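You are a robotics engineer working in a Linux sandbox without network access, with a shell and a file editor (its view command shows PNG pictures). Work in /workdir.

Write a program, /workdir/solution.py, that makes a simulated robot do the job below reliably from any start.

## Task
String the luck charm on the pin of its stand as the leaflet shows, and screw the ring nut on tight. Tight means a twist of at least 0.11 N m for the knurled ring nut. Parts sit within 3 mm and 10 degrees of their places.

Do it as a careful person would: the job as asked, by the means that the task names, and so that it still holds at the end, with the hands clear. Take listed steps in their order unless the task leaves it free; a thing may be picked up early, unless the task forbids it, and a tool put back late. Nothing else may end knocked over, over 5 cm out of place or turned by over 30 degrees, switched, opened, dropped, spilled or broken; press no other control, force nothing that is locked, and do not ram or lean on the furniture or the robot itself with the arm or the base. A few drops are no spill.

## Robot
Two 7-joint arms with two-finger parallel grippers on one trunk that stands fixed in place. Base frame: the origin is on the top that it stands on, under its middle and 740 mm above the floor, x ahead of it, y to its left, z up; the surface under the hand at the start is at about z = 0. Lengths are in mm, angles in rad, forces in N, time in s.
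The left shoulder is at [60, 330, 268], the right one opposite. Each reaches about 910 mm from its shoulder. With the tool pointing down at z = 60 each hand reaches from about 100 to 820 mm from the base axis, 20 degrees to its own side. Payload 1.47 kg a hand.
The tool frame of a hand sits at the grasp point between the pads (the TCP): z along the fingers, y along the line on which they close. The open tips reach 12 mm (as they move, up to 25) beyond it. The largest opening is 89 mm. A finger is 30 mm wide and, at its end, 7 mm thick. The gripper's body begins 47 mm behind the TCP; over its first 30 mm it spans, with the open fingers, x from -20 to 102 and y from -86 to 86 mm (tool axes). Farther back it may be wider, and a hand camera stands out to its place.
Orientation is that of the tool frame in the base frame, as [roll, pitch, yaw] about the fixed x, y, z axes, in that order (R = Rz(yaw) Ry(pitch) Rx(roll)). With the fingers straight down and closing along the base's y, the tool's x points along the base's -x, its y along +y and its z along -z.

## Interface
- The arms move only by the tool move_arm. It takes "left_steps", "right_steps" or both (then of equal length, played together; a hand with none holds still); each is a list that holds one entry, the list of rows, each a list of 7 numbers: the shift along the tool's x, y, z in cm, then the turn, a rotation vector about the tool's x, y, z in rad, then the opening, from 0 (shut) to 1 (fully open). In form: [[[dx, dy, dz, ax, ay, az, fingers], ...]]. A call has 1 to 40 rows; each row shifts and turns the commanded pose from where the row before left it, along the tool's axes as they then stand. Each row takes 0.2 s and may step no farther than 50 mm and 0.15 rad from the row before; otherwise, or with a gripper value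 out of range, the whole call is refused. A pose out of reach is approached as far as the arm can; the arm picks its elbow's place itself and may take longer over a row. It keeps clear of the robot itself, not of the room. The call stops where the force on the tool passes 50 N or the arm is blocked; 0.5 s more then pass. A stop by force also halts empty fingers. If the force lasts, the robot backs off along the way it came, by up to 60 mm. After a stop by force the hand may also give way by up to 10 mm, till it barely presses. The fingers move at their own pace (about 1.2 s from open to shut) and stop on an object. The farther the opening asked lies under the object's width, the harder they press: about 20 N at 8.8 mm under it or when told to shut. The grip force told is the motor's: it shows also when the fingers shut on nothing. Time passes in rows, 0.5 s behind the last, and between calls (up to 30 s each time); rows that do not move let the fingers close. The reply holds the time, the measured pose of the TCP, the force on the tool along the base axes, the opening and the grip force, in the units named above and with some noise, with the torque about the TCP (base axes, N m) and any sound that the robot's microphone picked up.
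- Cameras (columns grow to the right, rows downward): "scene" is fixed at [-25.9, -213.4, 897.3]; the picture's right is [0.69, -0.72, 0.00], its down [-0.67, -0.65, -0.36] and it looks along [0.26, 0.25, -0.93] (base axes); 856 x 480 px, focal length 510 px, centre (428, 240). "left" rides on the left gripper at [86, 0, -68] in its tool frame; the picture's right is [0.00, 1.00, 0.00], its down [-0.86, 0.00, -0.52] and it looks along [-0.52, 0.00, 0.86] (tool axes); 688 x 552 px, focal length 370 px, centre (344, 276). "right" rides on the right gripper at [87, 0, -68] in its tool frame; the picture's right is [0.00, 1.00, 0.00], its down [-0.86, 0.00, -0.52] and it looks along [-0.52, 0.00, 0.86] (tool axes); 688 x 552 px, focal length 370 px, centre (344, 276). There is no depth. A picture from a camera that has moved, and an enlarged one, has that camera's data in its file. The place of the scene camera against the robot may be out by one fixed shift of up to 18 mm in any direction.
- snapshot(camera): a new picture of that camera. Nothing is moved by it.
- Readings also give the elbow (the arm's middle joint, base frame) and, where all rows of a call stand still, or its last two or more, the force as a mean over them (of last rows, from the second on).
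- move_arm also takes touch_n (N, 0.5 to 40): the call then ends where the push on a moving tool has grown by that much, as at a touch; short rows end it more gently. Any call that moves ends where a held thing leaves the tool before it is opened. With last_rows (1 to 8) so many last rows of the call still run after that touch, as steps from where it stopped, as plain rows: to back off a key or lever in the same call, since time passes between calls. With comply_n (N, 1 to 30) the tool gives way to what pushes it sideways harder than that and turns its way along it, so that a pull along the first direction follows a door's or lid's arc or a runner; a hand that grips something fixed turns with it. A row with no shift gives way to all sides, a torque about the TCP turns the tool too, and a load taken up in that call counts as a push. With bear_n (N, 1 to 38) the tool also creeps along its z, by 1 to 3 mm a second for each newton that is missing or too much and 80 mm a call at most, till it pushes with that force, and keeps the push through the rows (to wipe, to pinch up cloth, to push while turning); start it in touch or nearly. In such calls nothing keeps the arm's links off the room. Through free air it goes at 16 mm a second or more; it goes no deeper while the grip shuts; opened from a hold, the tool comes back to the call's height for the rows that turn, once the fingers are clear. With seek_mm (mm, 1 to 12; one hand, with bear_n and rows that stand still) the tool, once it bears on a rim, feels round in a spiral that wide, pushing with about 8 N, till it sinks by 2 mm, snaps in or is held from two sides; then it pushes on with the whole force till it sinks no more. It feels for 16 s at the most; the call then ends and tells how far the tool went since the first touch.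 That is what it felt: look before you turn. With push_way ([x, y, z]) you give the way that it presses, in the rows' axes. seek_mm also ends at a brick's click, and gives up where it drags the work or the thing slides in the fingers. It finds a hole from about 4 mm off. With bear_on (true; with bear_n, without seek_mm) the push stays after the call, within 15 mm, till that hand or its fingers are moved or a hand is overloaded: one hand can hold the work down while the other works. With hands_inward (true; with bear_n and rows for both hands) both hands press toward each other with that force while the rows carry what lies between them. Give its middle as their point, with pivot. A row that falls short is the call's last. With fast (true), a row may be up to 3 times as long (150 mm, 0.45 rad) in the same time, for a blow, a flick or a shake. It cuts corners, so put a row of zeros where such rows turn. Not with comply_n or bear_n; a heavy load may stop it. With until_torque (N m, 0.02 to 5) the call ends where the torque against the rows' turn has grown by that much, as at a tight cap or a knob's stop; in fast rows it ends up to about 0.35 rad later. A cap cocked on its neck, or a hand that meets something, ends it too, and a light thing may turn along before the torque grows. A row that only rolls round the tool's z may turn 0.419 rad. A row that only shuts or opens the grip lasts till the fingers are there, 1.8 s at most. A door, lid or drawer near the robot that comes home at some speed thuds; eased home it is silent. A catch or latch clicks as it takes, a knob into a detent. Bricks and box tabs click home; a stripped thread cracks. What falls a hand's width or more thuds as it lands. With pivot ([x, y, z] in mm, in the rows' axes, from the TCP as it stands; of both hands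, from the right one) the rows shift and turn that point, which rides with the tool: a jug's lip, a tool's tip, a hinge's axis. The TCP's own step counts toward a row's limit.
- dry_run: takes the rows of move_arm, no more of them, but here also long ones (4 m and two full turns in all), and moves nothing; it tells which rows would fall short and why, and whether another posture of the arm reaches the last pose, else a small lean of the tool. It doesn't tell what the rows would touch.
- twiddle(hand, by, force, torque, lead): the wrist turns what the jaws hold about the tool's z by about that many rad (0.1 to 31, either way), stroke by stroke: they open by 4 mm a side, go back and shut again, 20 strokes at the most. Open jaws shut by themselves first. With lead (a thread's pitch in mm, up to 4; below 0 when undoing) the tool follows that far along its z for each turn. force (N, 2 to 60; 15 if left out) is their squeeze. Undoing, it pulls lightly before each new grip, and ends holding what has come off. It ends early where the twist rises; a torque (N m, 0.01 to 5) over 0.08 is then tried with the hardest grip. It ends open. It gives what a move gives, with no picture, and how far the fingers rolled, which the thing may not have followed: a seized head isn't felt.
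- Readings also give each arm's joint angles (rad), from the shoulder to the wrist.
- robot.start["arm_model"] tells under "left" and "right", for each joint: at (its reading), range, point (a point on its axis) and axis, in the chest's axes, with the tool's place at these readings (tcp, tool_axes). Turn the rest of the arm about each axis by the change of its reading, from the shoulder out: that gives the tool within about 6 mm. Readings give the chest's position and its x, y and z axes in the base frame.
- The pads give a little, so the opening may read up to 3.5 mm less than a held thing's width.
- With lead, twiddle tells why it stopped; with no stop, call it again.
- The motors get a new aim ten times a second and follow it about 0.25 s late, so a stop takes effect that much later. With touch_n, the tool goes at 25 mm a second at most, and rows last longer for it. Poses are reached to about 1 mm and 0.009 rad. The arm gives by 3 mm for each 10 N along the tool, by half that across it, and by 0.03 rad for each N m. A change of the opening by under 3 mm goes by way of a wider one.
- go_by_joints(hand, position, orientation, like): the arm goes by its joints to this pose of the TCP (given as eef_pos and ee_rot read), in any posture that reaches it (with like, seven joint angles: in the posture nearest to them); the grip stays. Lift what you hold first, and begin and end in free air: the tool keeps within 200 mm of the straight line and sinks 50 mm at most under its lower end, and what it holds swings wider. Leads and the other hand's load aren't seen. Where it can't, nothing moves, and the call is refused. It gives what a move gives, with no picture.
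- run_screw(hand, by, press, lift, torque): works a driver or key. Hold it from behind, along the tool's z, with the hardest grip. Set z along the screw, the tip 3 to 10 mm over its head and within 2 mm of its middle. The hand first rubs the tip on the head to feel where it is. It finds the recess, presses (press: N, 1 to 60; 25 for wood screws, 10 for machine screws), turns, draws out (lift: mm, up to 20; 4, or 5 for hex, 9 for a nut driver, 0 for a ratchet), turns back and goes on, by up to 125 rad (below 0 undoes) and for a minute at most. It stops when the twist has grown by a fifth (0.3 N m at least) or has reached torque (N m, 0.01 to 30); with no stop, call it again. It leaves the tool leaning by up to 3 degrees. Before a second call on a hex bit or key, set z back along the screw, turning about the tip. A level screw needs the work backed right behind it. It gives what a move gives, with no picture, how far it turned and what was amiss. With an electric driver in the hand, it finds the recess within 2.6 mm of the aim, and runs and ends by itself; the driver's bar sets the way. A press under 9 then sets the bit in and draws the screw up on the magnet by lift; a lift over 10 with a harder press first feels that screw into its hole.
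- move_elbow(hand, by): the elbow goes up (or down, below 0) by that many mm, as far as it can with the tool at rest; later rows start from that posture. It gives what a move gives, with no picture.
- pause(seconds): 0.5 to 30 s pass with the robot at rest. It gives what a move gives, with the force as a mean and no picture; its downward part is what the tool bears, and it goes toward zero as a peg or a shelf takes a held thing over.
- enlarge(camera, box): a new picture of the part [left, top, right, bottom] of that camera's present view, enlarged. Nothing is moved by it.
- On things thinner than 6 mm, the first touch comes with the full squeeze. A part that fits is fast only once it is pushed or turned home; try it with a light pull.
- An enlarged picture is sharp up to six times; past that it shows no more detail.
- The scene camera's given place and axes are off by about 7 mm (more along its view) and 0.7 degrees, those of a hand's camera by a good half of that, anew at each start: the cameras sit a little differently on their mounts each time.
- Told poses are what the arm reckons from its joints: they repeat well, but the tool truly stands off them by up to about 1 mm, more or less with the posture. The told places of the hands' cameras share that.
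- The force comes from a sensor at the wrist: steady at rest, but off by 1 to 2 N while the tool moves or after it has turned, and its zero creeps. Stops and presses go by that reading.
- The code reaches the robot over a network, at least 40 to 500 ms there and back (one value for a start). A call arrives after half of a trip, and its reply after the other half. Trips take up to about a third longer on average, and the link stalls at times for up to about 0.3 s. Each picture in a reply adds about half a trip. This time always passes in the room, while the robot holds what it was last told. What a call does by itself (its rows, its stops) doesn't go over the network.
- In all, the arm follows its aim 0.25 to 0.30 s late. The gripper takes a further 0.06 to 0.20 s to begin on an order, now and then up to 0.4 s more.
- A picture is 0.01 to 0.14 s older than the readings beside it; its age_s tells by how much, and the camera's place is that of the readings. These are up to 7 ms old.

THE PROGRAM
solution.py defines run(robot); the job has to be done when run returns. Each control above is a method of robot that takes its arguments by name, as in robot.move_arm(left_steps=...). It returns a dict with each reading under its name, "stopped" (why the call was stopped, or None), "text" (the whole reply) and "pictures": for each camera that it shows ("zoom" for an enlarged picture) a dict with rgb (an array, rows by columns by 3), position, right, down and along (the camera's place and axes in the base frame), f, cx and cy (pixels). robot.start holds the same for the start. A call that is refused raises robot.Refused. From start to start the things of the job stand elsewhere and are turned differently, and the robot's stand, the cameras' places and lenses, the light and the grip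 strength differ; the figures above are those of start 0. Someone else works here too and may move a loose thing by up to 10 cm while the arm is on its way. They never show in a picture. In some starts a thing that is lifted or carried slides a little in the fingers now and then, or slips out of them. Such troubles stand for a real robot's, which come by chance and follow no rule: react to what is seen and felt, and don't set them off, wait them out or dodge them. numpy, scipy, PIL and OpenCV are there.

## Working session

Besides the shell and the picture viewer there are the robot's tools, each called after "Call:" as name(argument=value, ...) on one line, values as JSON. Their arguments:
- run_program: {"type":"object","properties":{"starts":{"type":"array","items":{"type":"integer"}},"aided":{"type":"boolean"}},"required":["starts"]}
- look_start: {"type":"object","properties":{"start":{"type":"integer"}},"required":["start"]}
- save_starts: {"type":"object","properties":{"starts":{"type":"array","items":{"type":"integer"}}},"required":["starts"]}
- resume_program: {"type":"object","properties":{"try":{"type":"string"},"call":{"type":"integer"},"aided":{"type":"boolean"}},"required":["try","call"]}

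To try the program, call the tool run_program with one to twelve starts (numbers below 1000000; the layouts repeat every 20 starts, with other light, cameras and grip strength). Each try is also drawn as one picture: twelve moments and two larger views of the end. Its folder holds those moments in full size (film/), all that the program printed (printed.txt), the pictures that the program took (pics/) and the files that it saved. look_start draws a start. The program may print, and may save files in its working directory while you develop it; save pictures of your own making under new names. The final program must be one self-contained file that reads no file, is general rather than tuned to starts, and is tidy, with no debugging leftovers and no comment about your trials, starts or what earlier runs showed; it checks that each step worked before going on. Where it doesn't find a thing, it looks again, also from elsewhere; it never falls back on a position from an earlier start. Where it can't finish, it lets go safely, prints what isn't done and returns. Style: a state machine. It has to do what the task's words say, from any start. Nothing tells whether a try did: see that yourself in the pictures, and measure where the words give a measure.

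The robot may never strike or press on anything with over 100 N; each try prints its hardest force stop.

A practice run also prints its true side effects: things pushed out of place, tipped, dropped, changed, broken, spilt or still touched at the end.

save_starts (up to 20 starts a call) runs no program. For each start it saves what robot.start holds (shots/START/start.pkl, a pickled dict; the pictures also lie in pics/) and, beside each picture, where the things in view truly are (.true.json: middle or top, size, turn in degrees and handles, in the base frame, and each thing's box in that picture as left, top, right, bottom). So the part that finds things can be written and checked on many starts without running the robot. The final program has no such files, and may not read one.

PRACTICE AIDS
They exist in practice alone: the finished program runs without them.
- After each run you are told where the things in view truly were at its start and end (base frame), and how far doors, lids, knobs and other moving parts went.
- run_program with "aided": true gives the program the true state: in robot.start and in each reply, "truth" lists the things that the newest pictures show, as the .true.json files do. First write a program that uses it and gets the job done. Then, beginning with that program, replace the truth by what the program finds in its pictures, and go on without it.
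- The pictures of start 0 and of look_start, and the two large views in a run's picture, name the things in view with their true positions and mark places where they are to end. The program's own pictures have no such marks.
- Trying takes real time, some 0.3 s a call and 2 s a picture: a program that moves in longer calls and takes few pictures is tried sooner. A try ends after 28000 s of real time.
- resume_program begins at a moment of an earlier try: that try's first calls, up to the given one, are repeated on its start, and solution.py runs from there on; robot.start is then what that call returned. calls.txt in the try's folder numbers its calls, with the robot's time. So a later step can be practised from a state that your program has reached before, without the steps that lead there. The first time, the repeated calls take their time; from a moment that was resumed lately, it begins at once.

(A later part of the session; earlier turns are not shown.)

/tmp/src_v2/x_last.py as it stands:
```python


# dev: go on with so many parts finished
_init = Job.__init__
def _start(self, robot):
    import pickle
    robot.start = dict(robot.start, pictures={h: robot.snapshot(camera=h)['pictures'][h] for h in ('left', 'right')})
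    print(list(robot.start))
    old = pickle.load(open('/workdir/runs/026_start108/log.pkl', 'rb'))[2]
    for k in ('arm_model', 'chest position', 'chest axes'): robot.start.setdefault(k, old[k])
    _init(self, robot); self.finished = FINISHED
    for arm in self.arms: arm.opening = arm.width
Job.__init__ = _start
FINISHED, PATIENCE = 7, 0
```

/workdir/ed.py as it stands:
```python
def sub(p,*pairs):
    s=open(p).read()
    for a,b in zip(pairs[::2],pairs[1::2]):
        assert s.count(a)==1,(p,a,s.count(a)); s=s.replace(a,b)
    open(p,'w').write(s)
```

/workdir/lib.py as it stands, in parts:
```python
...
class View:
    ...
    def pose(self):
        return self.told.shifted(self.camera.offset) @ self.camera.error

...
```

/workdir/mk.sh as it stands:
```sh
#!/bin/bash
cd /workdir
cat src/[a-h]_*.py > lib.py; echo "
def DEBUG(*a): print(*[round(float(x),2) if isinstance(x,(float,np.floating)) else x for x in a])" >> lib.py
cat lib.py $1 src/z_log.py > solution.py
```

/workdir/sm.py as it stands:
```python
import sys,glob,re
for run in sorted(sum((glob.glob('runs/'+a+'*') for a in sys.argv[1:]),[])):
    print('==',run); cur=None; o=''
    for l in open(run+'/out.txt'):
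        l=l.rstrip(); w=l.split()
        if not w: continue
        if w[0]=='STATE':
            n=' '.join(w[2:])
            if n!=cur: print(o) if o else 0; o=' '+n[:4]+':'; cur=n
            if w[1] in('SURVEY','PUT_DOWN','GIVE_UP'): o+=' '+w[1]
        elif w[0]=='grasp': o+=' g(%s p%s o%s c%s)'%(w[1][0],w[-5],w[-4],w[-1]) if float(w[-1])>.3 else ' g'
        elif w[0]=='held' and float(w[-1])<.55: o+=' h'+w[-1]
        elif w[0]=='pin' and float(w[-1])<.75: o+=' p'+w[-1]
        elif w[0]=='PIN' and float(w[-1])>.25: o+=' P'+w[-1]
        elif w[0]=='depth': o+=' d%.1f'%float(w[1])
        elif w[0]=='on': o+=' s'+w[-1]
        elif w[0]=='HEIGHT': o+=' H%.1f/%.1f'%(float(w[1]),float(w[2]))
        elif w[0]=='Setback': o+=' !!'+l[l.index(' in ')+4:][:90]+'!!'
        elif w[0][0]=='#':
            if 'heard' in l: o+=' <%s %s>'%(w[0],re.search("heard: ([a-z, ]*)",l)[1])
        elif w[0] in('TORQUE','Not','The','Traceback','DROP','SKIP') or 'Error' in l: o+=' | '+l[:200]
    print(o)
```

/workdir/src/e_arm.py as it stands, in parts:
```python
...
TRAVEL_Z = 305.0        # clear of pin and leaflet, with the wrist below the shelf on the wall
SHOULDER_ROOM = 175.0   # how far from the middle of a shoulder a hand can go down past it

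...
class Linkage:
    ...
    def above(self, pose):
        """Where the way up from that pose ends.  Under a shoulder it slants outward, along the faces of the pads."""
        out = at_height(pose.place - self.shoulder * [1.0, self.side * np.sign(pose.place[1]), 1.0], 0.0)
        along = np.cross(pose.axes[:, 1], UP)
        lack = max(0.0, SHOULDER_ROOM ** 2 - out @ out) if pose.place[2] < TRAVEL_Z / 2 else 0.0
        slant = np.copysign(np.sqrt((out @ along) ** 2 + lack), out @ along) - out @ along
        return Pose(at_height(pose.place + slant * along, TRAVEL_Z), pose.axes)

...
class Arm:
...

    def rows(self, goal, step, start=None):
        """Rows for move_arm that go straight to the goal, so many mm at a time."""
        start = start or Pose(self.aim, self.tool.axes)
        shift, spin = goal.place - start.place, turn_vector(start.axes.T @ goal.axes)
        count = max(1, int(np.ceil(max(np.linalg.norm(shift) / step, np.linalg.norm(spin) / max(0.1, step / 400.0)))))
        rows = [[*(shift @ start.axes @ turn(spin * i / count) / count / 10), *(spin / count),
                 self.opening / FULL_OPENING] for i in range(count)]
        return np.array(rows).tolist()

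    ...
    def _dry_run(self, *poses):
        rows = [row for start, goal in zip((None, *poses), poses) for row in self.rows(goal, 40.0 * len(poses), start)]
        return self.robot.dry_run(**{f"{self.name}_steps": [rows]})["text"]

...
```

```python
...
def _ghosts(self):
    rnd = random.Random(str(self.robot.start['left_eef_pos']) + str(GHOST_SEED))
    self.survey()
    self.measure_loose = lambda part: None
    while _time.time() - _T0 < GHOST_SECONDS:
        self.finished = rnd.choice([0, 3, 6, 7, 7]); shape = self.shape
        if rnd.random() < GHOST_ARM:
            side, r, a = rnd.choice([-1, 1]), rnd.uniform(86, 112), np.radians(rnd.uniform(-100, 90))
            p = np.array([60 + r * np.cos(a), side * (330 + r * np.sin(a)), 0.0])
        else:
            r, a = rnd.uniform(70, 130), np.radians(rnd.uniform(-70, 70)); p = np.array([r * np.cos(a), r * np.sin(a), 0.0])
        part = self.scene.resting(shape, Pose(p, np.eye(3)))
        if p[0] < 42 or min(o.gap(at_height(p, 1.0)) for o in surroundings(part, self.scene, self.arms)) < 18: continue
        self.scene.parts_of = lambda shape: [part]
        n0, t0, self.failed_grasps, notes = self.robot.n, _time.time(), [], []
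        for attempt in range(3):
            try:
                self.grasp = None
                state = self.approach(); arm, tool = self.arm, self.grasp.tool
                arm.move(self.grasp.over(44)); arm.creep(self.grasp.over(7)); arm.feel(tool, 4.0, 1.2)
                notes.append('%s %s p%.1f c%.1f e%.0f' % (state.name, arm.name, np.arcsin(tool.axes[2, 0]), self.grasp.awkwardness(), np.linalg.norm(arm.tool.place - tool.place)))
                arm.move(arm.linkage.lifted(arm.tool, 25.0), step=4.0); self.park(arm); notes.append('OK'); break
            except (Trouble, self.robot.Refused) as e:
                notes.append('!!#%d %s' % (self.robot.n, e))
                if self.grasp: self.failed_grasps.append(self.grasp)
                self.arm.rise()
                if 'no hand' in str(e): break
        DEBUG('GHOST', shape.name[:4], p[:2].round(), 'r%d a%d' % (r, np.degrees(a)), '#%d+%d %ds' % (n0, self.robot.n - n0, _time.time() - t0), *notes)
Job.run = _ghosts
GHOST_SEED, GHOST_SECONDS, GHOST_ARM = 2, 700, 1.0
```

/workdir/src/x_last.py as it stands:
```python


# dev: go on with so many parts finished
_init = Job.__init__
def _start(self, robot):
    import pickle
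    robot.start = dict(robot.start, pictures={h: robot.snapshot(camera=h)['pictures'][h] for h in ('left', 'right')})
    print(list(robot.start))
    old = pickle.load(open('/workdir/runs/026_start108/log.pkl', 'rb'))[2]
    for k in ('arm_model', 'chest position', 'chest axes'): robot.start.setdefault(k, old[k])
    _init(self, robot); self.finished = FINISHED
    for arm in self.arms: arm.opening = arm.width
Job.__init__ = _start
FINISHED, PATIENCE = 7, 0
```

```bash
cd /workdir; for d in runs/033*; do grep -H -E "GHOST|leant|Traceback" $d/out.txt | sed 's/runs.033_start//; s/.out.txt:GHOST//; s/\[.*\]//' | cut -c1-170; done
```

```text
11 ring  r88 a-67 #28+30 61s PICK right p-0.5 c2.1 e1 !!#41 the right arm fell short of its aim PICK right p-0.5 c2.7 e0 OK
11 porc  r92 a-61 #58+15 26s PICK right p-0.5 c2.0 e1 OK
11 rose  r100 a-80 #73+18 29s PICK left p-0.5 c1.9 e1 OK
11 ring  r89 a-24 #91+307 276s !!#398 no hand can get at it
11 ring  r108 a-7 #398+19 26s PICK left p-0.5 c2.1 e1 OK
11 lacq  r107 a-75 #417+16 30s PICK right p-0.5 c1.3 e1 OK
11 lacq  r96 a-62 #433+16 30s PICK left p-0.5 c1.3 e0 OK
11 porc  r102 a-54 #449+16 31s PICK left p-0.5 c2.0 e1 OK
11 ring  r87 a-44 #465+21 32s PICK right p-0.5 c2.7 e1 OK
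11 ring  r108 a-87 #486+15 29s PICK left p-0.5 c2.1 e1 OK
11 ring  r86 a-88 #501+17 30s PICK left p-0.5 c2.3 e1 OK
11 porc  r98 a-50 #518+15 29s PICK left p-0.5 c2.0 e1 OK
11 lacq  r92 a19 #533+168 174s !!#701 no hand can get at it
19 porc  r94 a-43 #27+81 112s !!#38 the right arm fell short of its aim !!#73 the right arm fell short of its aim PICK right p-0.5 c2.0 e1 !!#106 the right arm fell short
19 rose  r107 a37 #108+21 28s PICK right p-0.5 c1.9 e0 OK
19 lacq  r95 a27 #129+22 30s PICK left p-0.5 c1.3 e1 OK
19 rose  r92 a-12 #151+202 178s PICK left p0.7 c8.8 e1 OK
19 porc  r107 a54 #353+15 27s PICK right p-0.5 c2.0 e1 OK
19 porc  r106 a58 #368+15 27s PICK left p-0.5 c2.0 e1 OK
19 ring  r103 a56 #383+14 26s PICK left p-0.5 c2.1 e1 OK
19 lacq  r102 a48 #397+30 44s !!#411 the left arm fell short of its aim PICK left p-0.5 c1.3 e1 OK
19 ring  r108 a-10 #427+18 30s PICK left p-0.5 c2.1 e0 OK
19 rose  r96 a-73 #445+18 33s PICK left p-0.5 c1.9 e1 OK
19 rose  r111 a-15 #463+14 27s PICK left p-0.5 c1.9 e1 OK
19 ring  r106 a37 #477+52 80s !!#513 the right arm fell short of its aim PICK right p-0.5 c2.1 e1 OK
2 ring  r87 a79 #27+16 44s PICK left p-0.5 c2.3 e1 OK
2 lacq  r98 a-79 #43+16 29s PICK right p-0.5 c1.3 e1 OK
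2 ring  r106 a75 #59+14 23s PICK left p-0.5 c2.1 e1 OK
2 lacq  r111 a49 #73+15 26s PICK left p-0.4 c1.0 e1 OK
2 rose  r106 a-57 #88+18 35s PICK left p-0.5 c1.9 e0 OK
2 ring  r108 a70 #106+15 25s PICK left p-0.5 c2.1 e1 OK
2 rose  r91 a-55 #121+15 28s PICK right p-0.5 c1.9 e1 OK
2 ring  r89 a6 #136+168 183s !!#304 no hand can get at it
2 lacq  r109 a13 #304+29 47s !!#317 the right arm fell short of its aim PICK right p-0.5 c1.3 e1 OK
2 rose  r88 a-88 #333+16 30s PICK left p-0.5 c2.1 e1 OK
2 rose  r110 a52 #349+15 30s PICK right p-0.5 c1.9 e1 OK
2 porc  r110 a30 #364+15 30s PICK right p-0.5 c2.0 e1 OK
2 porc  r99 a29 #379+59 86s PICK left p-0.5 c2.0 e1 !!#398 the left arm fell short of its aim !!#409 the left arm fell short of its aim PICK left p-0.5 c2.0 e1 OK
2 ring  r109 a-98 #438+15 33s PICK right p-0.5 c2.1 e0 OK
6 lacq  r107 a59 #26+16 43s PICK left p-0.5 c1.3 e0 OK
6 rose  r96 a85 #42+15 27s PICK left p-0.5 c1.9 e1 OK
6 rose  r92 a17 #57+172 174s !!#229 no hand can get at it
6 rose  r90 a-54 #229+15 27s PICK right p-0.5 c1.9 e1 OK
6 lacq  r106 a-55 #244+18 32s PICK left p-0.5 c1.3 e1 OK
6 ring  r86 a23 #262+109 113s !!#371 no hand can get at it
6 lacq  r88 a37 #371+116 130s !!#387 the right arm fell short of its aim !!#487 no hand can get at it
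6 porc  r91 a15 #487+158 178s !!#645 no hand can get at it
8 ring  r110 a-61 #27+17 50s PICK left p-0.5 c2.1 e1 OK
8 rose  r106 a70 #44+15 25s PICK left p-0.5 c1.9 e1 OK
8 porc  r87 a-1 #59+155 186s !!#214 no hand can get at it
8 ring  r96 a-80 #214+18 35s PICK right p-0.5 c2.1 e1 OK
8 porc  r91 a-41 #232+34 45s PICK left p-0.5 c2.6 e1 OK
8 porc  r93 a49 #266+19 32s PICK left p-0.5 c2.0 e1 OK
8 lacq  r95 a68 #285+15 29s PICK left p-0.5 c1.3 e0 OK
8 ring  r92 a-50 #300+14 29s PICK right p-0.5 c2.1 e0 OK
8 ring  r91 a-47 #314+22 36s PICK right p-0.5 c2.3 e1 OK
8 porc  r90 a-49 #336+64 106s !!#351 the right arm fell short of its aim !!#374 the right arm fell short of its aim !!#398 the right arm fell short of its aim
8 porc  r111 a-83 #400+19 40s PICK left p-0.5 c2.0 e0 OK
8 porc  r106 a23 #419+23 37s PICK left p-0.5 c2.0 e1 OK
```

```bash
cd /workdir && q(){ sed -n "/#$2 /,/#$3 /p" runs/033_start$1/out.txt | grep "#" | sed -E 's/row [0-9]+, [0-9, ]+/rows /; s/F \[[^]]*\] T [-0-9.]+ w [0-9.]+ [0-9.]+//; s/out of reach, approached as far as the arm can//' | cut -c1-230; echo; }; q 11 38 41; q 19 35 38;  q 19 408 411; q 19 510 513; q 2 314 317; q 2 395 398; q 8 348 351; q 8 371 374
```

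```text
   #38 70s move_arm r 2  [100.9, -230.8, 74.8]  [ 0.5 -0.8  0.8  3.   0.5  1.3 -0.4] 
   #39 73s move_arm r 3 {'touch_n': 7.0} [96.1, -241.4, 37.7]  [ 0.8 -0.5  0.6  3.1  0.3  1.  -0.2] 
   #40 75s move_arm r 7 {'touch_n': 4.0} [95.8, -243.0, 30.7]  [ 0.8 -0.5  0.5  3.1  0.3  1.  -0.2] 
   #41 77s move_arm r 8  [97.5, -239.7, 46.2]  [ 0.8 -0.6  0.5  3.1  0.3  1.1 -0.2] ["right hand : row 6 (row 6: the arm would meet the robot's body; short by 4.0 mm and 0.0 rad)"]

   #35 66s move_arm r 6 {'touch_n': 7.0} [137.9, -249.7, 81.6]  [ 0.3 -0.7  0.7  3.   0.3  1.3 -0.5] 
   #36 dry_run  every row is in reach
   #37 67s move_arm r 2  [136.8, -250.0, 74.5]  [ 0.3 -0.7  0.7  3.   0.4  1.2 -0.4] 
   #38 68s move_arm r 3 {'touch_n': 7.0} [135.1, -253.3, 63.3]  [ 0.3 -0.7  0.8  3.   0.4  1.2 -0.4] ["right hand : row 1 (row 1: the arm would meet the robot's body; short by 7.0 mm and 0.0 rad)"]

   #408 441s move_arm l 6 {'touch_n': 7.0} [144.2, 413.0, 80.3]  [-0.5 -0.6 -0.1  3.  -0.1  1.2 -0.1] 
   #409 dry_run  every row is in reach
   #410 442s move_arm l 2  [143.3, 412.0, 75.4]  [-0.5 -0.6 -0.1  3.  -0.1  1.2 -0.1] 
   #411 444s move_arm l 3 {'touch_n': 7.0} [137.7, 410.2, 51.4]  [-0.5 -0.5 -0.1  3.1 -0.2  1.1 -0.1] ["left hand : row 2 (row 2: the arm would meet the robot's body; short by 13.0 mm and 0.0 rad)"]

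   #510 621s move_arm r 6 {'touch_n': 7.0} [162.3, -394.8, 80.8]  [-0.2 -0.6 -0.1  3.  -0.2  1.2 -0.2] 
   #511 dry_run  every row is in reach
   #512 622s move_arm r 2  [161.0, -395.9, 75.2]  [-0.2 -0.6 -0.1  3.  -0.2  1.2 -0.2] 
   #513 624s move_arm r 3 {'touch_n': 7.0} [154.8, -396.0, 51.6]  [-0.3 -0.5 -0.1  3.1 -0.2  1.1 -0.2] ["right hand : row 2 (row 2: the arm would meet the robot's body; short by 14.0 mm and 0.0 rad)"]

   #314 395s move_arm r 6 {'touch_n': 7.0} [182.8, -347.9, 81.0]  [ 0.1 -0.6 -0.   3.  -0.2  1.2 -0.2] 
   #315 dry_run  every row is in reach
   #316 396s move_arm r 2  [182.2, -348.4, 75.0]  [ 0.1 -0.6 -0.   3.  -0.2  1.2 -0.2] 
   #317 398s move_arm r 3 {'touch_n': 7.0} [175.9, -351.1, 50.5]  [ 0.1 -0.5 -0.1  3.1 -0.2  1.  -0.2] ["right hand : row 2 (row 2: the arm would meet the robot's body; short by 13.0 mm and 0.0 rad)"]

   #395 556s move_arm l 2  [160.8, 385.8, 74.6]  [-0.4 -0.6 -0.   3.  -0.   1.2 -0. ] 
   #396 558s move_arm l 3 {'touch_n': 7.0} [152.1, 382.2, 37.5]  [-0.4 -0.4 -0.   3.1 -0.1  1.  -0. ] 
   #397 560s move_arm l 7 {'touch_n': 4.0} [150.5, 380.5, 31.1]  [-0.4 -0.4 -0.   3.1 -0.1  1.  -0. ] 
   #398 562s move_arm l 8  [154.4, 382.2, 46.3]  [-0.4 -0.4 -0.   3.1 -0.1  1.  -0. ] ["left hand : row 5 (row 5: the arm would meet the robot's body; short by 3.0 mm and 0.0 rad)"]

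   #348 518s move_arm r 6 {'touch_n': 7.0} [129.6, -244.6, 81.2]  [ 0.3 -0.8  0.8  3.   0.4  1.3 -0.5] 
   #349 dry_run  every row is in reach
   #350 520s move_arm r 2  [128.2, -245.9, 75.3]  [ 0.3 -0.8  0.8  3.   0.4  1.3 -0.5] 
   #351 522s move_arm r 3 {'touch_n': 7.0} [124.1, -252.2, 50.8]  [ 0.5 -0.6  0.6  3.1  0.3  1.1 -0.3] ["right hand : row 2 (row 2: the arm would meet the robot's body; short by 13.0 mm and 0.0 rad)"]

   #371 554s move_arm r 6 {'touch_n': 7.0} [129.4, -245.8, 81.6]  [ 0.3 -0.8  0.8  3.   0.4  1.3 -0.5] 
   #372 dry_run  every row is in reach
   #373 556s move_arm r 2  [128.1, -245.9, 75.0]  [ 0.3 -0.8  0.8  3.   0.4  1.3 -0.5] 
   #374 558s move_arm r 3 {'touch_n': 7.0} [123.9, -252.2, 49.9]  [ 0.5 -0.6  0.6  3.1  0.3  1.1 -0.3] ["right hand : row 2 (row 2: the arm would meet the robot's body; short by 13.0 mm and 0.0 rad)"]
```

```bash
cd /workdir && python3 - <<'E'
from ed import sub
sub('src/e_arm.py','SHOULDER_ROOM = 175.0   # how far from the middle of a shoulder a hand can go down past it','SHOULDER_ROOM = 150.0   # how far from the middle of a shoulder a hand can go straight down past it',
'''        lack = max(0.0, SHOULDER_ROOM ** 2 - out @ out) if pose.place[2] < TRAVEL_Z / 2 else 0.0
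        slant = np.copysign(np.sqrt((out @ along) ** 2 + lack), out @ along) - out @ along
''','''        near = np.linalg.norm(out)
        far = near + 2.7 * max(0.0, SHOULDER_ROOM - near) if pose.place[2] < TRAVEL_Z / 2 else near
        slant = np.copysign(np.sqrt((out @ along) ** 2 + (far ** 2 - near ** 2)), out @ along) - out @ along
''',
'''    def rows(self, goal, step, start=None):''','''    def rows(self, goal, step, start=None, most=np.inf):''',
'''        count = max(1, int(np.ceil(max(np.linalg.norm(shift) / step, np.linalg.norm(spin) / max(0.1, step / 400.0)))))
''','''        count = max(np.linalg.norm(shift) / step, np.linalg.norm(spin) / 0.1)
        count = int(np.clip(np.ceil(count), 1, most))
''',
'''        rows = [row for start, goal in zip((None, *poses), poses) for row in self.rows(goal, 40.0 * len(poses), start)]
''','''        legs = zip((None, *poses), poses)
        rows = [row for start, goal in legs for row in self.rows(goal, 6.0, start, 24 // len(poses))]
''')
sub('src/x_ghost.py','rnd.uniform(86, 112)','rnd.uniform(90, 115)','= 2, 700, 1.0','= 3, 600, 1.0')
E
./mk.sh src/x_ghost.py; grep -n "\.rows(" lib.py | cut -c1-130
```

```text
934:        self.note_arrival(goal, self.play(self.rows(goal, step) + self.still(), **options))
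950:            if not self.play(self.rows(goal, step) + self.still(), touch_n=newtons):
969:        rows = [row for start, goal in legs for row in self.rows(goal, 6.0, start, 24 // len(poses))]
1363:        arm.play(arm.rows(arm.tool.shifted(way), 4.0), touch_n=15.0)
```

Call:
run_program(starts=[2,6,8,19], aided=true)

```text
start 2: the program ran to its end; ended at 549 s after 394 calls; force stops 0; side effects: none; picture: runs/034_start2/film.png
truly, at the start (base frame, mm): stringing stand middle [283.0, 37.0, 106.0], turned -74.0 degrees; rosewood bead middle [371.0, 311.0, 17.0], turned -154.0 degrees; large brass coin middle [335.0, -100.0, 19.0], turned -90.0 degrees; jade disc middle [405.0, -100.0, 23.0], turned -90.0 degrees; lacquer bead middle [382.0, 264.0, 21.0], turned -97.0 degrees; jade disc middle [405.0, -175.0, 23.0], turned -90.0 degrees; large brass coin middle [335.0, -175.0, 19.0], turned -90.0 degrees; porcelain bead middle [358.0, 218.0, 17.0], turned -173.0 degrees; knurled ring nut middle [451.0, -316.0, 19.0], turned 81.0 degrees; luck charm leaflet middle [565.0, 109.0, 133.0], turned -87.0 degrees; amber bead middle [398.0, 188.0, 18.0], turned -81.0 degrees; bead board middle [353.0, 247.0, 4.0], turned -81.0 degrees; onyx bead middle [308.0, 306.0, 17.0], turned -81.0 degrees; coin board middle [370.0, -165.0, 11.0], turned -90.0 degrees
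truly, at the end (base frame, mm): stringing stand middle [283.0, 37.0, 106.0], turned -74.0 degrees; rosewood bead middle [371.0, 311.0, 17.0], turned -154.0 degrees; large brass coin middle [335.0, -100.0, 19.0], turned -90.0 degrees; jade disc middle [405.0, -100.0, 23.0], turned -90.0 degrees; lacquer bead middle [382.0, 264.0, 21.0], turned -97.0 degrees; jade disc middle [405.0, -175.0, 23.0], turned -90.0 degrees; large brass coin middle [335.0, -175.0, 19.0], turned -90.0 degrees; porcelain bead middle [358.0, 218.0, 17.0], turned -173.0 degrees; knurled ring nut middle [451.0, -316.0, 19.0], turned 81.0 degrees; onyx bead middle [308.0, 306.0, 17.0], turned -81.0 degrees; red t-shirt middle [249.0, 807.0, 43.0], its own corners (two of the hem, then the upper outer ends) [[168.0, 819.0, 7.0], [257.0, 834.0, 6.0], [268.0, 707.0, 6.0], [195.0, 883.0, 7.0]], the middle of its top edge [337.0, 747.0, 7.0], 16% lying open; bamboo washing basket middle [150.0, 800.0, 38.0], turned -90.0 degrees; bead board middle [353.0, 247.0, 4.0], turned -81.0 degrees; coin board middle [370.0, -165.0, 11.0], turned -90.0 degrees

start 6: the program ran to its end; ended at 553 s after 445 calls; force stops 0; side effects: none; picture: runs/034_start6/film.png
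truly, at the start (base frame, mm): stringing stand middle [341.0, 40.0, 106.0], turned -91.0 degrees; rosewood bead middle [264.0, -95.0, 9.0], turned -38.0 degrees; large brass coin middle [335.0, -100.0, 19.0], turned -90.0 degrees; jade disc middle [405.0, -100.0, 23.0], turned -90.0 degrees; lacquer bead middle [241.0, 234.0, 13.0], turned -103.0 degrees; jade disc middle [405.0, -175.0, 23.0], turned -90.0 degrees; large brass coin middle [335.0, -175.0, 19.0], turned -90.0 degrees; porcelain bead middle [473.0, 326.0, 9.0], turned 143.0 degrees; knurled ring nut middle [456.0, -209.0, 21.0], turned -78.0 degrees; coin board middle [370.0, -165.0, 11.0], turned -90.0 degrees; amber bead middle [405.0, 170.0, 18.0], turned -90.0 degrees; luck charm leaflet middle [569.0, 39.0, 133.0], turned -92.0 degrees; bead board middle [370.0, 235.0, 4.0], turned -90.0 degrees; onyx bead middle [335.0, 300.0, 17.0], turned -90.0 degrees
truly, at the end (base frame, mm): stringing stand middle [341.0, 40.0, 106.0], turned -91.0 degrees; rosewood bead middle [264.0, -95.0, 9.0], turned -38.0 degrees; large brass coin middle [335.0, -100.0, 19.0], turned -90.0 degrees; jade disc middle [405.0, -100.0, 23.0], turned -90.0 degrees; lacquer bead middle [241.0, 234.0, 13.0], turned -103.0 degrees; jade disc middle [405.0, -175.0, 23.0], turned -90.0 degrees; large brass coin middle [335.0, -175.0, 19.0], turned -90.0 degrees; porcelain bead middle [473.0, 326.0, 9.0], turned 143.0 degrees; knurled ring nut middle [456.0, -209.0, 21.0], turned -78.0 degrees; onyx bead middle [335.0, 300.0, 17.0], turned -90.0 degrees; red t-shirt middle [249.0, 807.0, 43.0], its own corners (two of the hem, then the upper outer ends) [[168.0, 819.0, 7.0], [257.0, 834.0, 6.0], [268.0, 707.0, 6.0], [195.0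, 883.0, 7.0]], the middle of its top edge [337.0, 747.0, 7.0], 16% lying open; bamboo washing basket middle [150.0, 800.0, 38.0], turned -90.0 degrees; bead board middle [370.0, 235.0, 4.0], turned -90.0 degrees; coin board middle [370.0, -165.0, 11.0], turned -90.0 degrees

start 8: the program ran to its end; ended at 567 s after 353 calls; force stops 0; side effects: none; picture: runs/034_start8/film.png
truly, at the start (base frame, mm): stringing stand middle [336.0, -79.0, 106.0], turned 89.0 degrees; rosewood bead middle [152.0, -187.0, 9.0], turned 93.0 degrees; large brass coin middle [291.0, -201.0, 19.0], turned -88.0 degrees; jade disc middle [361.0, -199.0, 23.0], turned -88.0 degrees; lacquer bead middle [399.0, 270.0, 13.0], turned -165.0 degrees; jade disc middle [363.0, -274.0, 23.0], turned -88.0 degrees; large brass coin middle [293.0, -276.0, 19.0], turned -88.0 degrees; porcelain bead middle [210.0, -95.0, 9.0], turned -31.0 degrees; knurled ring nut middle [224.0, -238.0, 19.0], turned 1.0 degrees; luck charm leaflet middle [520.0, -56.0, 133.0], turned -89.0 degrees; amber bead middle [361.0, 70.0, 18.0], turned -82.0 degrees; coin board middle [328.0, -265.0, 11.0], turned -88.0 degrees; bead board middle [317.0, 130.0, 4.0], turned -82.0 degrees; onyx bead middle [273.0, 189.0, 17.0], turned -82.0 degrees
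truly, at the end (base frame, mm): stringing stand middle [336.0, -79.0, 106.0], turned 89.0 degrees; rosewood bead middle [152.0, -187.0, 9.0], turned 93.0 degrees; large brass coin middle [291.0, -201.0, 19.0], turned -88.0 degrees; jade disc middle [361.0, -199.0, 23.0], turned -88.0 degrees; lacquer bead middle [399.0, 270.0, 13.0], turned -165.0 degrees; jade disc middle [363.0, -274.0, 23.0], turned -88.0 degrees; large brass coin middle [293.0, -276.0, 19.0], turned -88.0 degrees; porcelain bead middle [210.0, -95.0, 9.0], turned -31.0 degrees; knurled ring nut middle [224.0, -238.0, 19.0], turned 1.0 degrees; red t-shirt middle [199.0, 707.0, 43.0], its own corners (two of the hem, then the upper outer ends) [[118.0, 719.0, 7.0], [207.0, 734.0, 6.0], [218.0, 607.0, 6.0], [145.0, 783.0, 7.0]], the middle of its top edge [287.0, 647.0, 7.0], 16% lying open; bamboo washing basket middle [100.0, 700.0, 38.0], turned -90.0 degrees; coin board middle [328.0, -265.0, 11.0], turned -88.0 degrees

start 19: the program ran to its end; ended at 508 s after 445 calls; force stops 0; side effects: none; picture: runs/034_start19/film.png
truly, at the start (base frame, mm): stringing stand middle [252.0, -13.0, 106.0], turned -12.0 degrees; rosewood bead middle [362.0, 286.0, 17.0], turned 17.0 degrees; large brass coin middle [335.0, -150.0, 19.0], turned -90.0 degrees; jade disc middle [405.0, -150.0, 23.0], turned -90.0 degrees; lacquer bead middle [375.0, 214.0, 21.0], turned 96.0 degrees; jade disc middle [405.0, -225.0, 23.0], turned -90.0 degrees; large brass coin middle [335.0, -225.0, 19.0], turned -90.0 degrees; porcelain bead middle [493.0, 263.0, 9.0], turned 90.0 degrees; knurled ring nut middle [456.0, -213.0, 19.0], turned -116.0 degrees; luck charm leaflet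 middle [580.0, -15.0, 133.0], turned -90.0 degrees; amber bead middle [408.0, 150.0, 18.0], turned -85.0 degrees; coin board middle [370.0, -215.0, 11.0], turned -90.0 degrees; bead board middle [367.0, 212.0, 4.0], turned -85.0 degrees; onyx bead middle [326.0, 273.0, 17.0], turned -85.0 degrees
truly, at the end (base frame, mm): stringing stand middle [252.0, -13.0, 106.0], turned -12.0 degrees; rosewood bead middle [362.0, 286.0, 17.0], turned 17.0 degrees; large brass coin middle [335.0, -150.0, 19.0], turned -90.0 degrees; jade disc middle [405.0, -150.0, 23.0], turned -90.0 degrees; lacquer bead middle [375.0, 214.0, 21.0], turned 96.0 degrees; jade disc middle [405.0, -225.0, 23.0], turned -90.0 degrees; large brass coin middle [335.0, -225.0, 19.0], turned -90.0 degrees; porcelain bead middle [493.0, 263.0, 9.0], turned 90.0 degrees; knurled ring nut middle [456.0, -213.0, 19.0], turned -116.0 degrees; bamboo washing basket middle [150.0, 750.0, 38.0], turned -90.0 degrees; onyx bead middle [326.0, 273.0, 17.0], turned -85.0 degrees; coin board middle [370.0, -215.0, 11.0], turned -90.0 degrees; bead board middle [367.0, 212.0, 4.0], turned -85.0 degrees
```

```bash
cd /workdir; for d in runs/034*; do grep -H -E "GHOST|leant|Traceback" $d/out.txt | sed 's/runs.034_start//; s/.out.txt:GHOST//; s/\[.*\]//' | cut -c1-170; done > /tmp/g.txt; grep -v '!!' /tmp/g.txt | awk '{printf "%s%s,%s ", $3,$4,$6}'; echo; grep '!!' /tmp/g.txt
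```

```text
r108a0,42s r101a82,24s r105a8,28s r100a78,25s r91a-78,27s r102a-33,29s r94a-94,30s r113a-51,30s r105a49,28s r110a-33,29s r90a54,38s r98a-26,32s r109a61,27s r100a-16,31s r113a15,30s r109a9,30s r94a-48,30s r101a-14,35s r95a-91,30s r111a58,38s r97a41,24s r93a-15,56s r98a64,28s r106a-37,30s r104a-13,30s r109a74,27s r109a-8,29s r96a66,27s r91a-76,31s r96a-21,46s r92a-25,51s r110a-23,42s r94a-81,33s r109a-11,29s r99a-62,34s r98a-9,40s r91a-45,29s r109a-48,34s r112a-11,30s r107a34,37s r111a1,31s 
19 ring  r90 a52 #49+48 54s !!#97 no hand can get at it
19 ring  r92 a0 #191+208 220s !!#399 no hand can get at it
2 lacq  r98 a-22 #143+37 66s !!#164 the right arm fell short of its aim PICK right p-0.5 c1.3 e1 OK
2 ring  r93 a15 #215+179 215s !!#394 no hand can get at it
6 porc  r94 a15 #96+167 172s !!#263 no hand can get at it
8 ring  r92 a24 #129+160 208s !!#141 the left arm fell short of its aim !!#289 no hand can get at it
```

```bash
cd /workdir && sed -i 's/FINISHED, PATIENCE = 7, 0/FINISHED, PATIENCE = 7, 5/' src/x_last.py && ./mk.sh src/x_last.py
```

```text
(no output)
```

Call:
resume_program(try="029_start208", call=318)

```text
start 208: the program ran to its end; ended at 695 s after 79 calls; force stops 0; side effects: none; picture: runs/035_start208/film.png
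truly, at the start (base frame, mm): stringing stand middle [336.0, -79.0, 106.0], turned 89.0 degrees; rosewood bead middle [152.0, -187.0, 9.0], turned 93.0 degrees; large brass coin middle [291.0, -201.0, 19.0], turned -88.0 degrees; jade disc middle [361.0, -199.0, 23.0], turned -88.0 degrees; lacquer bead middle [399.0, 270.0, 13.0], turned -165.0 degrees; jade disc middle [363.0, -274.0, 23.0], turned -88.0 degrees; large brass coin middle [293.0, -276.0, 19.0], turned -88.0 degrees; porcelain bead middle [210.0, -95.0, 9.0], turned -31.0 degrees; knurled ring nut middle [224.0, -238.0, 19.0], turned 1.0 degrees; luck charm leaflet middle [520.0, -56.0, 133.0], turned -89.0 degrees; amber bead middle [361.0, 70.0, 18.0], turned -82.0 degrees; bead board middle [317.0, 130.0, 4.0], turned -82.0 degrees; onyx bead middle [273.0, 189.0, 17.0], turned -82.0 degrees; coin board middle [328.0, -265.0, 11.0], turned -88.0 degrees
truly, at the end (base frame, mm): stringing stand middle [336.0, -79.0, 106.0], turned 89.0 degrees; jade disc middle [335.0, -79.0, 143.0], turned -66.0 degrees; jade disc middle [336.0, -79.0, 178.0], turned -67.0 degrees; large brass coin middle [335.0, -79.0, 184.0], turned -64.0 degrees; porcelain bead middle [335.0, -79.0, 193.0], turned -66.0 degrees; knurled ring nut middle [336.0, -79.0, 221.0], turned -37.0 degrees; red t-shirt middle [199.0, 707.0, 43.0], its own corners (two of the hem, then the upper outer ends) [[118.0, 719.0, 7.0], [207.0, 734.0, 6.0], [218.0, 607.0, 6.0], [145.0, 783.0, 7.0]], the middle of its top edge [287.0, 647.0, 7.0], 16% lying open; bamboo washing basket middle [100.0, 700.0, 38.0], turned -90.0 degrees; coin board middle [327.0, -265.0, 11.0], turned -88.0 degrees; checked towel middle [-6.0, 700.0, 22.0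], its own corners [[-98.0, 799.0, 31.0], [-98.0, 593.0, 34.0], [89.0, 606.0, 6.0], [100.0, 817.0, 6.0]], 36% lying open
```

```bash
cd /workdir; python3 sm.py 035 | cut -c1-400; ./mk.sh
```

```text
== runs/035_start208
 ring: SURVEY g(G p-0.5 o7 c2.1) d5.8 s0.83 H4.0/0.1 s0.84 H-0.6/0.5 | The luck charm is strung, and the ring nut is tight.
```

Call:
run_program(starts=[227,230,233,229,214,215,216,217])

```text
start 227: the program ran to its end; ended at 732 s after 432 calls; force stops 0; side effects: none; picture: runs/036_start227/film.png
truly, at the start (base frame, mm): stringing stand middle [189.0, -124.0, 106.0], turned -93.0 degrees; large brass coin middle [185.0, -250.0, 19.0], turned -90.0 degrees; jade disc middle [255.0, -250.0, 23.0], turned -90.0 degrees; lacquer bead middle [337.0, 164.0, 13.0], turned 123.0 degrees; jade disc middle [255.0, -325.0, 23.0], turned -90.0 degrees; large brass coin middle [185.0, -325.0, 19.0], turned -90.0 degrees; knurled ring nut middle [272.0, -403.0, 27.0], turned 141.0 degrees; luck charm leaflet middle [419.0, -108.0, 133.0], turned -91.0 degrees; amber bead middle [238.0, 34.0, 18.0], turned -90.0 degrees; bead board middle [203.0, 99.0, 4.0], turned -90.0 degrees; coin board middle [220.0, -315.0, 11.0], turned -90.0 degrees; braiding stand leaflet middle [431.0, -355.0, 813.0], turned -90.0 degrees
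truly, at the end (base frame, mm): stringing stand middle [189.0, -124.0, 106.0], turned -93.0 degrees; jade disc middle [189.0, -124.0, 143.0], turned -44.0 degrees; lacquer bead middle [190.0, -124.0, 160.0], turned 20.0 degrees; jade disc middle [189.0, -124.0, 178.0], turned -43.0 degrees; large brass coin middle [189.0, -125.0, 184.0], turned -170.0 degrees; porcelain bead middle [190.0, -124.0, 193.0], turned -111.0 degrees; knurled ring nut middle [189.0, -124.0, 221.0], turned -177.0 degrees; red t-shirt middle [99.0, 657.0, 43.0], its own corners (two of the hem, then the upper outer ends) [[18.0, 669.0, 7.0], [107.0, 684.0, 6.0], [118.0, 557.0, 6.0], [45.0, 733.0, 7.0]], the middle of its top edge [187.0, 597.0, 7.0], 16% lying open; coin board middle [220.0, -315.0, 11.0], turned -90.0 degrees; bamboo washing basket middle [0.0, 650.0, 38.0], turned -90.0 degrees

start 230: the program ran to its end; ended at 939 s after 478 calls; force stops 1, the hardest at 50 N; side effects: none; picture: runs/036_start230/film.png
truly, at the start (base frame, mm): stringing stand middle [152.0, -15.0, 106.0], turned 18.0 degrees; rosewood bead middle [165.0, 300.0, 9.0], turned 19.0 degrees; large brass coin middle [185.0, -150.0, 19.0], turned -90.0 degrees; jade disc middle [255.0, -150.0, 23.0], turned -90.0 degrees; lacquer bead middle [207.0, 386.0, 13.0], turned 40.0 degrees; jade disc middle [255.0, -225.0, 23.0], turned -90.0 degrees; large brass coin middle [185.0, -225.0, 19.0], turned -90.0 degrees; porcelain bead middle [305.0, 320.0, 9.0], turned 79.0 degrees; knurled ring nut middle [139.0, -203.0, 19.0], turned 102.0 degrees; luck charm leaflet middle [415.0, -10.0, 133.0], turned -91.0 degrees; coin board middle [220.0, -215.0, 11.0], turned -90.0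 degrees; amber bead middle [255.0, 120.0, 18.0], turned -90.0 degrees; bead board middle [220.0, 185.0, 4.0], turned -90.0 degrees
truly, at the end (base frame, mm): stringing stand middle [152.0, -15.0, 106.0], turned 18.0 degrees; jade disc middle [151.0, -15.0, 143.0], turned -80.0 degrees; jade disc middle [152.0, -15.0, 178.0], turned -73.0 degrees; large brass coin middle [152.0, -15.0, 184.0], turned -67.0 degrees; porcelain bead middle [152.0, -15.0, 193.0], turned 88.0 degrees; knurled ring nut middle [152.0, -15.0, 221.0], turned 69.0 degrees; red t-shirt middle [99.0, 757.0, 43.0], its own corners (two of the hem, then the upper outer ends) [[18.0, 769.0, 7.0], [107.0, 784.0, 6.0], [118.0, 657.0, 6.0], [45.0, 833.0, 7.0]], the middle of its top edge [187.0, 697.0, 7.0], 16% lying open; onyx bead middle [185.0, 250.0, 17.0], turned -90.0 degrees; coin board middle [220.0, -215.0, 11.0], turned -90.0 degrees

start 233: the program ran to its end; ended at 698 s after 374 calls; force stops 0; side effects: none; picture: runs/036_start233/film.png
truly, at the start (base frame, mm): stringing stand middle [167.0, -71.0, 106.0], turned -85.0 degrees; rosewood bead middle [106.0, 62.0, 9.0], turned -131.0 degrees; large brass coin middle [185.0, -200.0, 19.0], turned -90.0 degrees; jade disc middle [255.0, -200.0, 23.0], turned -90.0 degrees; lacquer bead middle [222.0, 270.0, 13.0], turned -139.0 degrees; jade disc middle [255.0, -275.0, 23.0], turned -90.0 degrees; large brass coin middle [185.0, -275.0, 19.0], turned -90.0 degrees; porcelain bead middle [300.0, -86.0, 9.0], turned -90.0 degrees; knurled ring nut middle [292.0, -129.0, 19.0], turned -55.0 degrees; luck charm leaflet middle [426.0, -54.0, 133.0], turned -89.0 degrees; amber bead middle [256.0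, 79.0, 18.0], turned -94.0 degrees; coin board middle [220.0, -265.0, 11.0], turned -90.0 degrees; bead board middle [225.0, 146.0, 4.0], turned -94.0 degrees; onyx bead middle [194.0, 213.0, 17.0], turned -94.0 degrees
truly, at the end (base frame, mm): stringing stand middle [167.0, -71.0, 106.0], turned -85.0 degrees; jade disc middle [166.0, -71.0, 143.0], turned -49.0 degrees; lacquer bead middle [167.0, -71.0, 160.0], turned 147.0 degrees; jade disc middle [167.0, -71.0, 178.0], turned -43.0 degrees; large brass coin middle [167.0, -71.0, 184.0], turned -64.0 degrees; porcelain bead middle [167.0, -71.0, 193.0], turned -55.0 degrees; knurled ring nut middle [167.0, -71.0, 221.0], turned -94.0 degrees; red t-shirt middle [99.0, 707.0, 43.0], its own corners (two of the hem, then the upper outer ends) [[18.0, 719.0, 7.0], [107.0, 734.0, 6.0], [118.0, 607.0, 6.0], [45.0, 783.0, 7.0]], the middle of its top edge [187.0, 647.0, 7.0], 16% lying open; coin board middle [220.0, -265.0, 11.0], turned -90.0 degrees; bamboo washing basket middle [0.0, 700.0, 38.0], turned -90.0 degrees; onyx bead middle [194.0, 213.0, 17.0], turned -94.0 degrees

start 229: the program ran to its end; ended at 698 s after 421 calls; force stops 0; side effects: none; picture: runs/036_start229/film.png
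truly, at the start (base frame, mm): stringing stand middle [226.0, 188.0, 106.0], turned 101.0 degrees; large brass coin middle [235.0, 50.0, 19.0], turned -90.0 degrees; jade disc middle [305.0, 50.0, 23.0], turned -90.0 degrees; lacquer bead middle [339.0, 196.0, 13.0], turned 94.0 degrees; jade disc middle [305.0, -25.0, 23.0], turned -90.0 degrees; large brass coin middle [235.0, -25.0, 19.0], turned -90.0 degrees; porcelain bead middle [213.0, 395.0, 17.0], turned -62.0 degrees; knurled ring nut middle [360.0, -188.0, 19.0], turned -33.0 degrees; luck charm leaflet middle [476.0, 194.0, 133.0], turned -89.0 degrees; amber bead middle [317.0, 335.0, 18.0], turned -89.0 degrees; bead board middle [281.0, 400.0, 4.0], turned -89.0 degrees; onyx bead middle [245.0, 464.0, 17.0], turned -89.0 degrees; coin board middle [270.0, -15.0, 11.0], turned -90.0 degrees
truly, at the end (base frame, mm): stringing stand middle [226.0, 188.0, 106.0], turned 101.0 degrees; rosewood bead middle [226.0, 188.0, 127.0], turned 160.0 degrees; large brass coin middle [226.0, 188.0, 137.0], turned -89.0 degrees; jade disc middle [225.0, 188.0, 143.0], turned -75.0 degrees; lacquer bead middle [226.0, 188.0, 160.0], turned 85.0 degrees; jade disc middle [226.0, 188.0, 178.0], turned 162.0 degrees; large brass coin middle [226.0, 188.0, 184.0], turned 156.0 degrees; porcelain bead middle [226.0, 188.0, 193.0], turned -129.0 degrees; knurled ring nut middle [226.0, 188.0, 221.0], turned -107.0 degrees; onyx bead middle [245.0, 464.0, 17.0], turned -89.0 degrees; bead board middle [281.0, 400.0, 4.0], turned -89.0 degrees; amber bead middle [317.0, 335.0, 18.0], turned -89.0 degrees; coin board middle [270.0, -15.0, 11.0], turned -90.0 degrees; luck charm leaflet middle [476.0, 194.0, 133.0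], turned -89.0 degrees

start 214: the program ran to its end; ended at 786 s after 460 calls; force stops 0; side effects: none; picture: runs/036_start214/film.png
truly, at the start (base frame, mm): stringing stand middle [172.0, -1.0, 106.0], turned -91.0 degrees; rosewood bead middle [125.0, 136.0, 9.0], turned 171.0 degrees; large brass coin middle [185.0, -150.0, 19.0], turned -90.0 degrees; jade disc middle [255.0, -150.0, 23.0], turned -90.0 degrees; lacquer bead middle [344.0, 274.0, 13.0], turned 102.0 degrees; jade disc middle [255.0, -225.0, 23.0], turned -90.0 degrees; large brass coin middle [185.0, -225.0, 19.0], turned -90.0 degrees; porcelain bead middle [237.0, 168.0, 17.0], turned 132.0 degrees; knurled ring nut middle [313.0, -258.0, 19.0], turned 126.0 degrees; luck charm leaflet middle [418.0, -4.0, 133.0], turned -87.0 degrees; amber bead middle [255.0, 120.0, 18.0], turned -90.0 degrees; bead board middle [220.0, 185.0, 4.0], turned -90.0 degrees; coin board middle [220.0, -215.0, 11.0], turned -90.0 degrees; onyx bead middle [185.0, 250.0, 17.0], turned -90.0 degrees
truly, at the end (base frame, mm): stringing stand middle [172.0, -1.0, 106.0], turned -91.0 degrees; jade disc middle [172.0, -1.0, 143.0], turned -19.0 degrees; jade disc middle [171.0, -1.0, 178.0], turned -51.0 degrees; large brass coin middle [172.0, -1.0, 184.0], turned -74.0 degrees; porcelain bead middle [172.0, -1.0, 193.0], turned 61.0 degrees; knurled ring nut middle [172.0, -1.0, 221.0], turned 54.0 degrees; red t-shirt middle [99.0, 757.0, 43.0], its own corners (two of the hem, then the upper outer ends) [[18.0, 769.0, 7.0], [107.0, 784.0, 6.0], [118.0, 657.0, 6.0], [45.0, 833.0, 7.0]], the middle of its top edge [187.0, 697.0, 7.0], 16% lying open; onyx bead middle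 [185.0, 250.0, 17.0], turned -90.0 degrees; coin board middle [220.0, -215.0, 11.0], turned -90.0 degrees

start 215: the program ran to its end; ended at 761 s after 406 calls; force stops 0; side effects: none; picture: runs/036_start215/film.png
truly, at the start (base frame, mm): stringing stand middle [293.0, -63.0, 106.0], turned -88.0 degrees; rosewood bead middle [206.0, 109.0, 9.0], turned 176.0 degrees; large brass coin middle [285.0, -200.0, 19.0], turned -90.0 degrees; jade disc middle [355.0, -200.0, 23.0], turned -90.0 degrees; lacquer bead middle [224.0, 187.0, 13.0], turned 67.0 degrees; jade disc middle [355.0, -275.0, 23.0], turned -90.0 degrees; large brass coin middle [285.0, -275.0, 19.0], turned -90.0 degrees; porcelain bead middle [364.0, 265.0, 9.0], turned -169.0 degrees; luck charm leaflet middle [518.0, -116.0, 133.0], turned -88.0 degrees; amber bead middle [355.0, 70.0, 18.0], turned -90.0 degrees; coin board middle [320.0, -265.0, 11.0], turned -90.0 degrees; bead board middle [320.0, 135.0, 4.0], turned -90.0 degrees; onyx bead middle [285.0, 200.0, 17.0], turned -90.0 degrees
truly, at the end (base frame, mm): stringing stand middle [293.0, -63.0, 106.0], turned -88.0 degrees; jade disc middle [293.0, -63.0, 143.0], turned -76.0 degrees; lacquer bead middle [293.0, -62.0, 160.0], turned 64.0 degrees; jade disc middle [293.0, -63.0, 178.0], turned -61.0 degrees; large brass coin middle [293.0, -63.0, 184.0], turned -44.0 degrees; porcelain bead middle [293.0, -63.0, 193.0], turned 149.0 degrees; knurled ring nut middle [293.0, -63.0, 221.0], turned -49.0 degrees; red t-shirt middle [199.0, 707.0, 43.0], its own corners (two of the hem, then the upper outer ends) [[118.0, 719.0, 7.0], [207.0, 734.0, 6.0], [218.0, 607.0, 6.0], [145.0, 783.0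, 7.0]], the middle of its top edge [287.0, 647.0, 7.0], 16% lying open; bamboo washing basket middle [100.0, 700.0, 38.0], turned -90.0 degrees; coin board middle [320.0, -265.0, 11.0], turned -90.0 degrees; onyx bead middle [285.0, 200.0, 17.0], turned -90.0 degrees

start 216: the program ran to its end; ended at 866 s after 429 calls; force stops 0; side effects: none; picture: runs/036_start216/film.png
truly, at the start (base frame, mm): stringing stand middle [173.0, 79.0, 106.0], turned -81.0 degrees; rosewood bead middle [334.0, 365.0, 9.0], turned -141.0 degrees; large brass coin middle [185.0, -50.0, 19.0], turned -90.0 degrees; jade disc middle [255.0, -50.0, 23.0], turned -90.0 degrees; lacquer bead middle [284.0, 420.0, 13.0], turned -96.0 degrees; jade disc middle [255.0, -125.0, 23.0], turned -90.0 degrees; large brass coin middle [185.0, -125.0, 19.0], turned -90.0 degrees; porcelain bead middle [250.0, 336.0, 17.0], turned -18.0 degrees; luck charm leaflet middle [433.0, 83.0, 133.0], turned -89.0 degrees; amber bead middle [255.0, 220.0, 18.0], turned -90.0 degrees; coin board middle [220.0, -115.0, 11.0], turned -90.0 degrees; bead board middle [220.0, 285.0, 4.0], turned -90.0 degrees; onyx bead middle [185.0, 350.0, 17.0], turned -90.0 degrees
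truly, at the end (base frame, mm): stringing stand middle [173.0, 79.0, 106.0], turned -81.0 degrees; jade disc middle [172.0, 79.0, 143.0], turned -59.0 degrees; lacquer bead middle [173.0, 79.0, 160.0], turned -74.0 degrees; jade disc middle [173.0, 79.0, 178.0], turned -43.0 degrees; large brass coin middle [173.0, 80.0, 184.0], turned -40.0 degrees; porcelain bead middle [172.0, 80.0, 193.0], turned -63.0 degrees; knurled ring nut middle [173.0, 79.0, 221.0], turned 125.0 degrees; onyx bead middle [185.0, 350.0, 17.0], turned -90.0 degrees; bead board middle [220.0, 285.0, 4.0], turned -90.0 degrees; amber bead middle [255.0, 220.0, 18.0], turned -90.0 degrees; coin board middle [220.0, -115.0, 11.0], turned -90.0 degrees

start 217: the program ran to its end; ended at 711 s after 400 calls; force stops 0; side effects: none; picture: runs/036_start217/film.png
truly, at the start (base frame, mm): stringing stand middle [309.0, 46.0, 106.0], turned -179.0 degrees; rosewood bead middle [256.0, -98.0, 9.0], turned -55.0 degrees; large brass coin middle [335.0, -100.0, 19.0], turned -90.0 degrees; jade disc middle [405.0, -100.0, 23.0], turned -90.0 degrees; lacquer bead middle [501.0, 320.0, 13.0], turned 164.0 degrees; jade disc middle [405.0, -175.0, 23.0], turned -90.0 degrees; large brass coin middle [335.0, -175.0, 19.0], turned -90.0 degrees; porcelain bead middle [251.0, 197.0, 9.0], turned -175.0 degrees; knurled ring nut middle [420.0, 31.0, 19.0], turned 87.0 degrees; amber bead middle [385.0, 194.0, 18.0], turned -89.0 degrees; bead board middle [349.0, 259.0, 4.0], turned -89.0 degrees; luck charm leaflet middle [574.0, 7.0, 133.0], turned -91.0 degrees; onyx bead middle [313.0, 323.0, 17.0], turned -89.0 degrees; coin board middle [370.0, -165.0, 11.0],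 turned -90.0 degrees
truly, at the end (base frame, mm): stringing stand middle [309.0, 46.0, 106.0], turned -179.0 degrees; jade disc middle [310.0, 46.0, 143.0], turned -69.0 degrees; lacquer bead middle [309.0, 46.0, 160.0], turned -150.0 degrees; jade disc middle [309.0, 46.0, 178.0], turned -71.0 degrees; large brass coin middle [309.0, 46.0, 184.0], turned -52.0 degrees; porcelain bead middle [310.0, 46.0, 193.0], turned -162.0 degrees; knurled ring nut middle [309.0, 46.0, 221.0], turned 60.0 degrees; onyx bead middle [313.0, 323.0, 17.0], turned -89.0 degrees; red t-shirt middle [249.0, 807.0, 43.0], its own corners (two of the hem, then the upper outer ends) [[168.0, 819.0, 7.0], [257.0, 834.0, 6.0], [268.0, 707.0, 6.0], [195.0, 883.0, 7.0]], the middle of its top edge [337.0, 747.0, 7.0], 16% lying open; bamboo washing basket middle [150.0, 800.0, 38.0], turned -90.0 degrees; bead board middle [349.0, 259.0, 4.0], turned -89.0 degrees; coin board middle [370.0, -165.0, 11.0], turned -90.0 degrees
```

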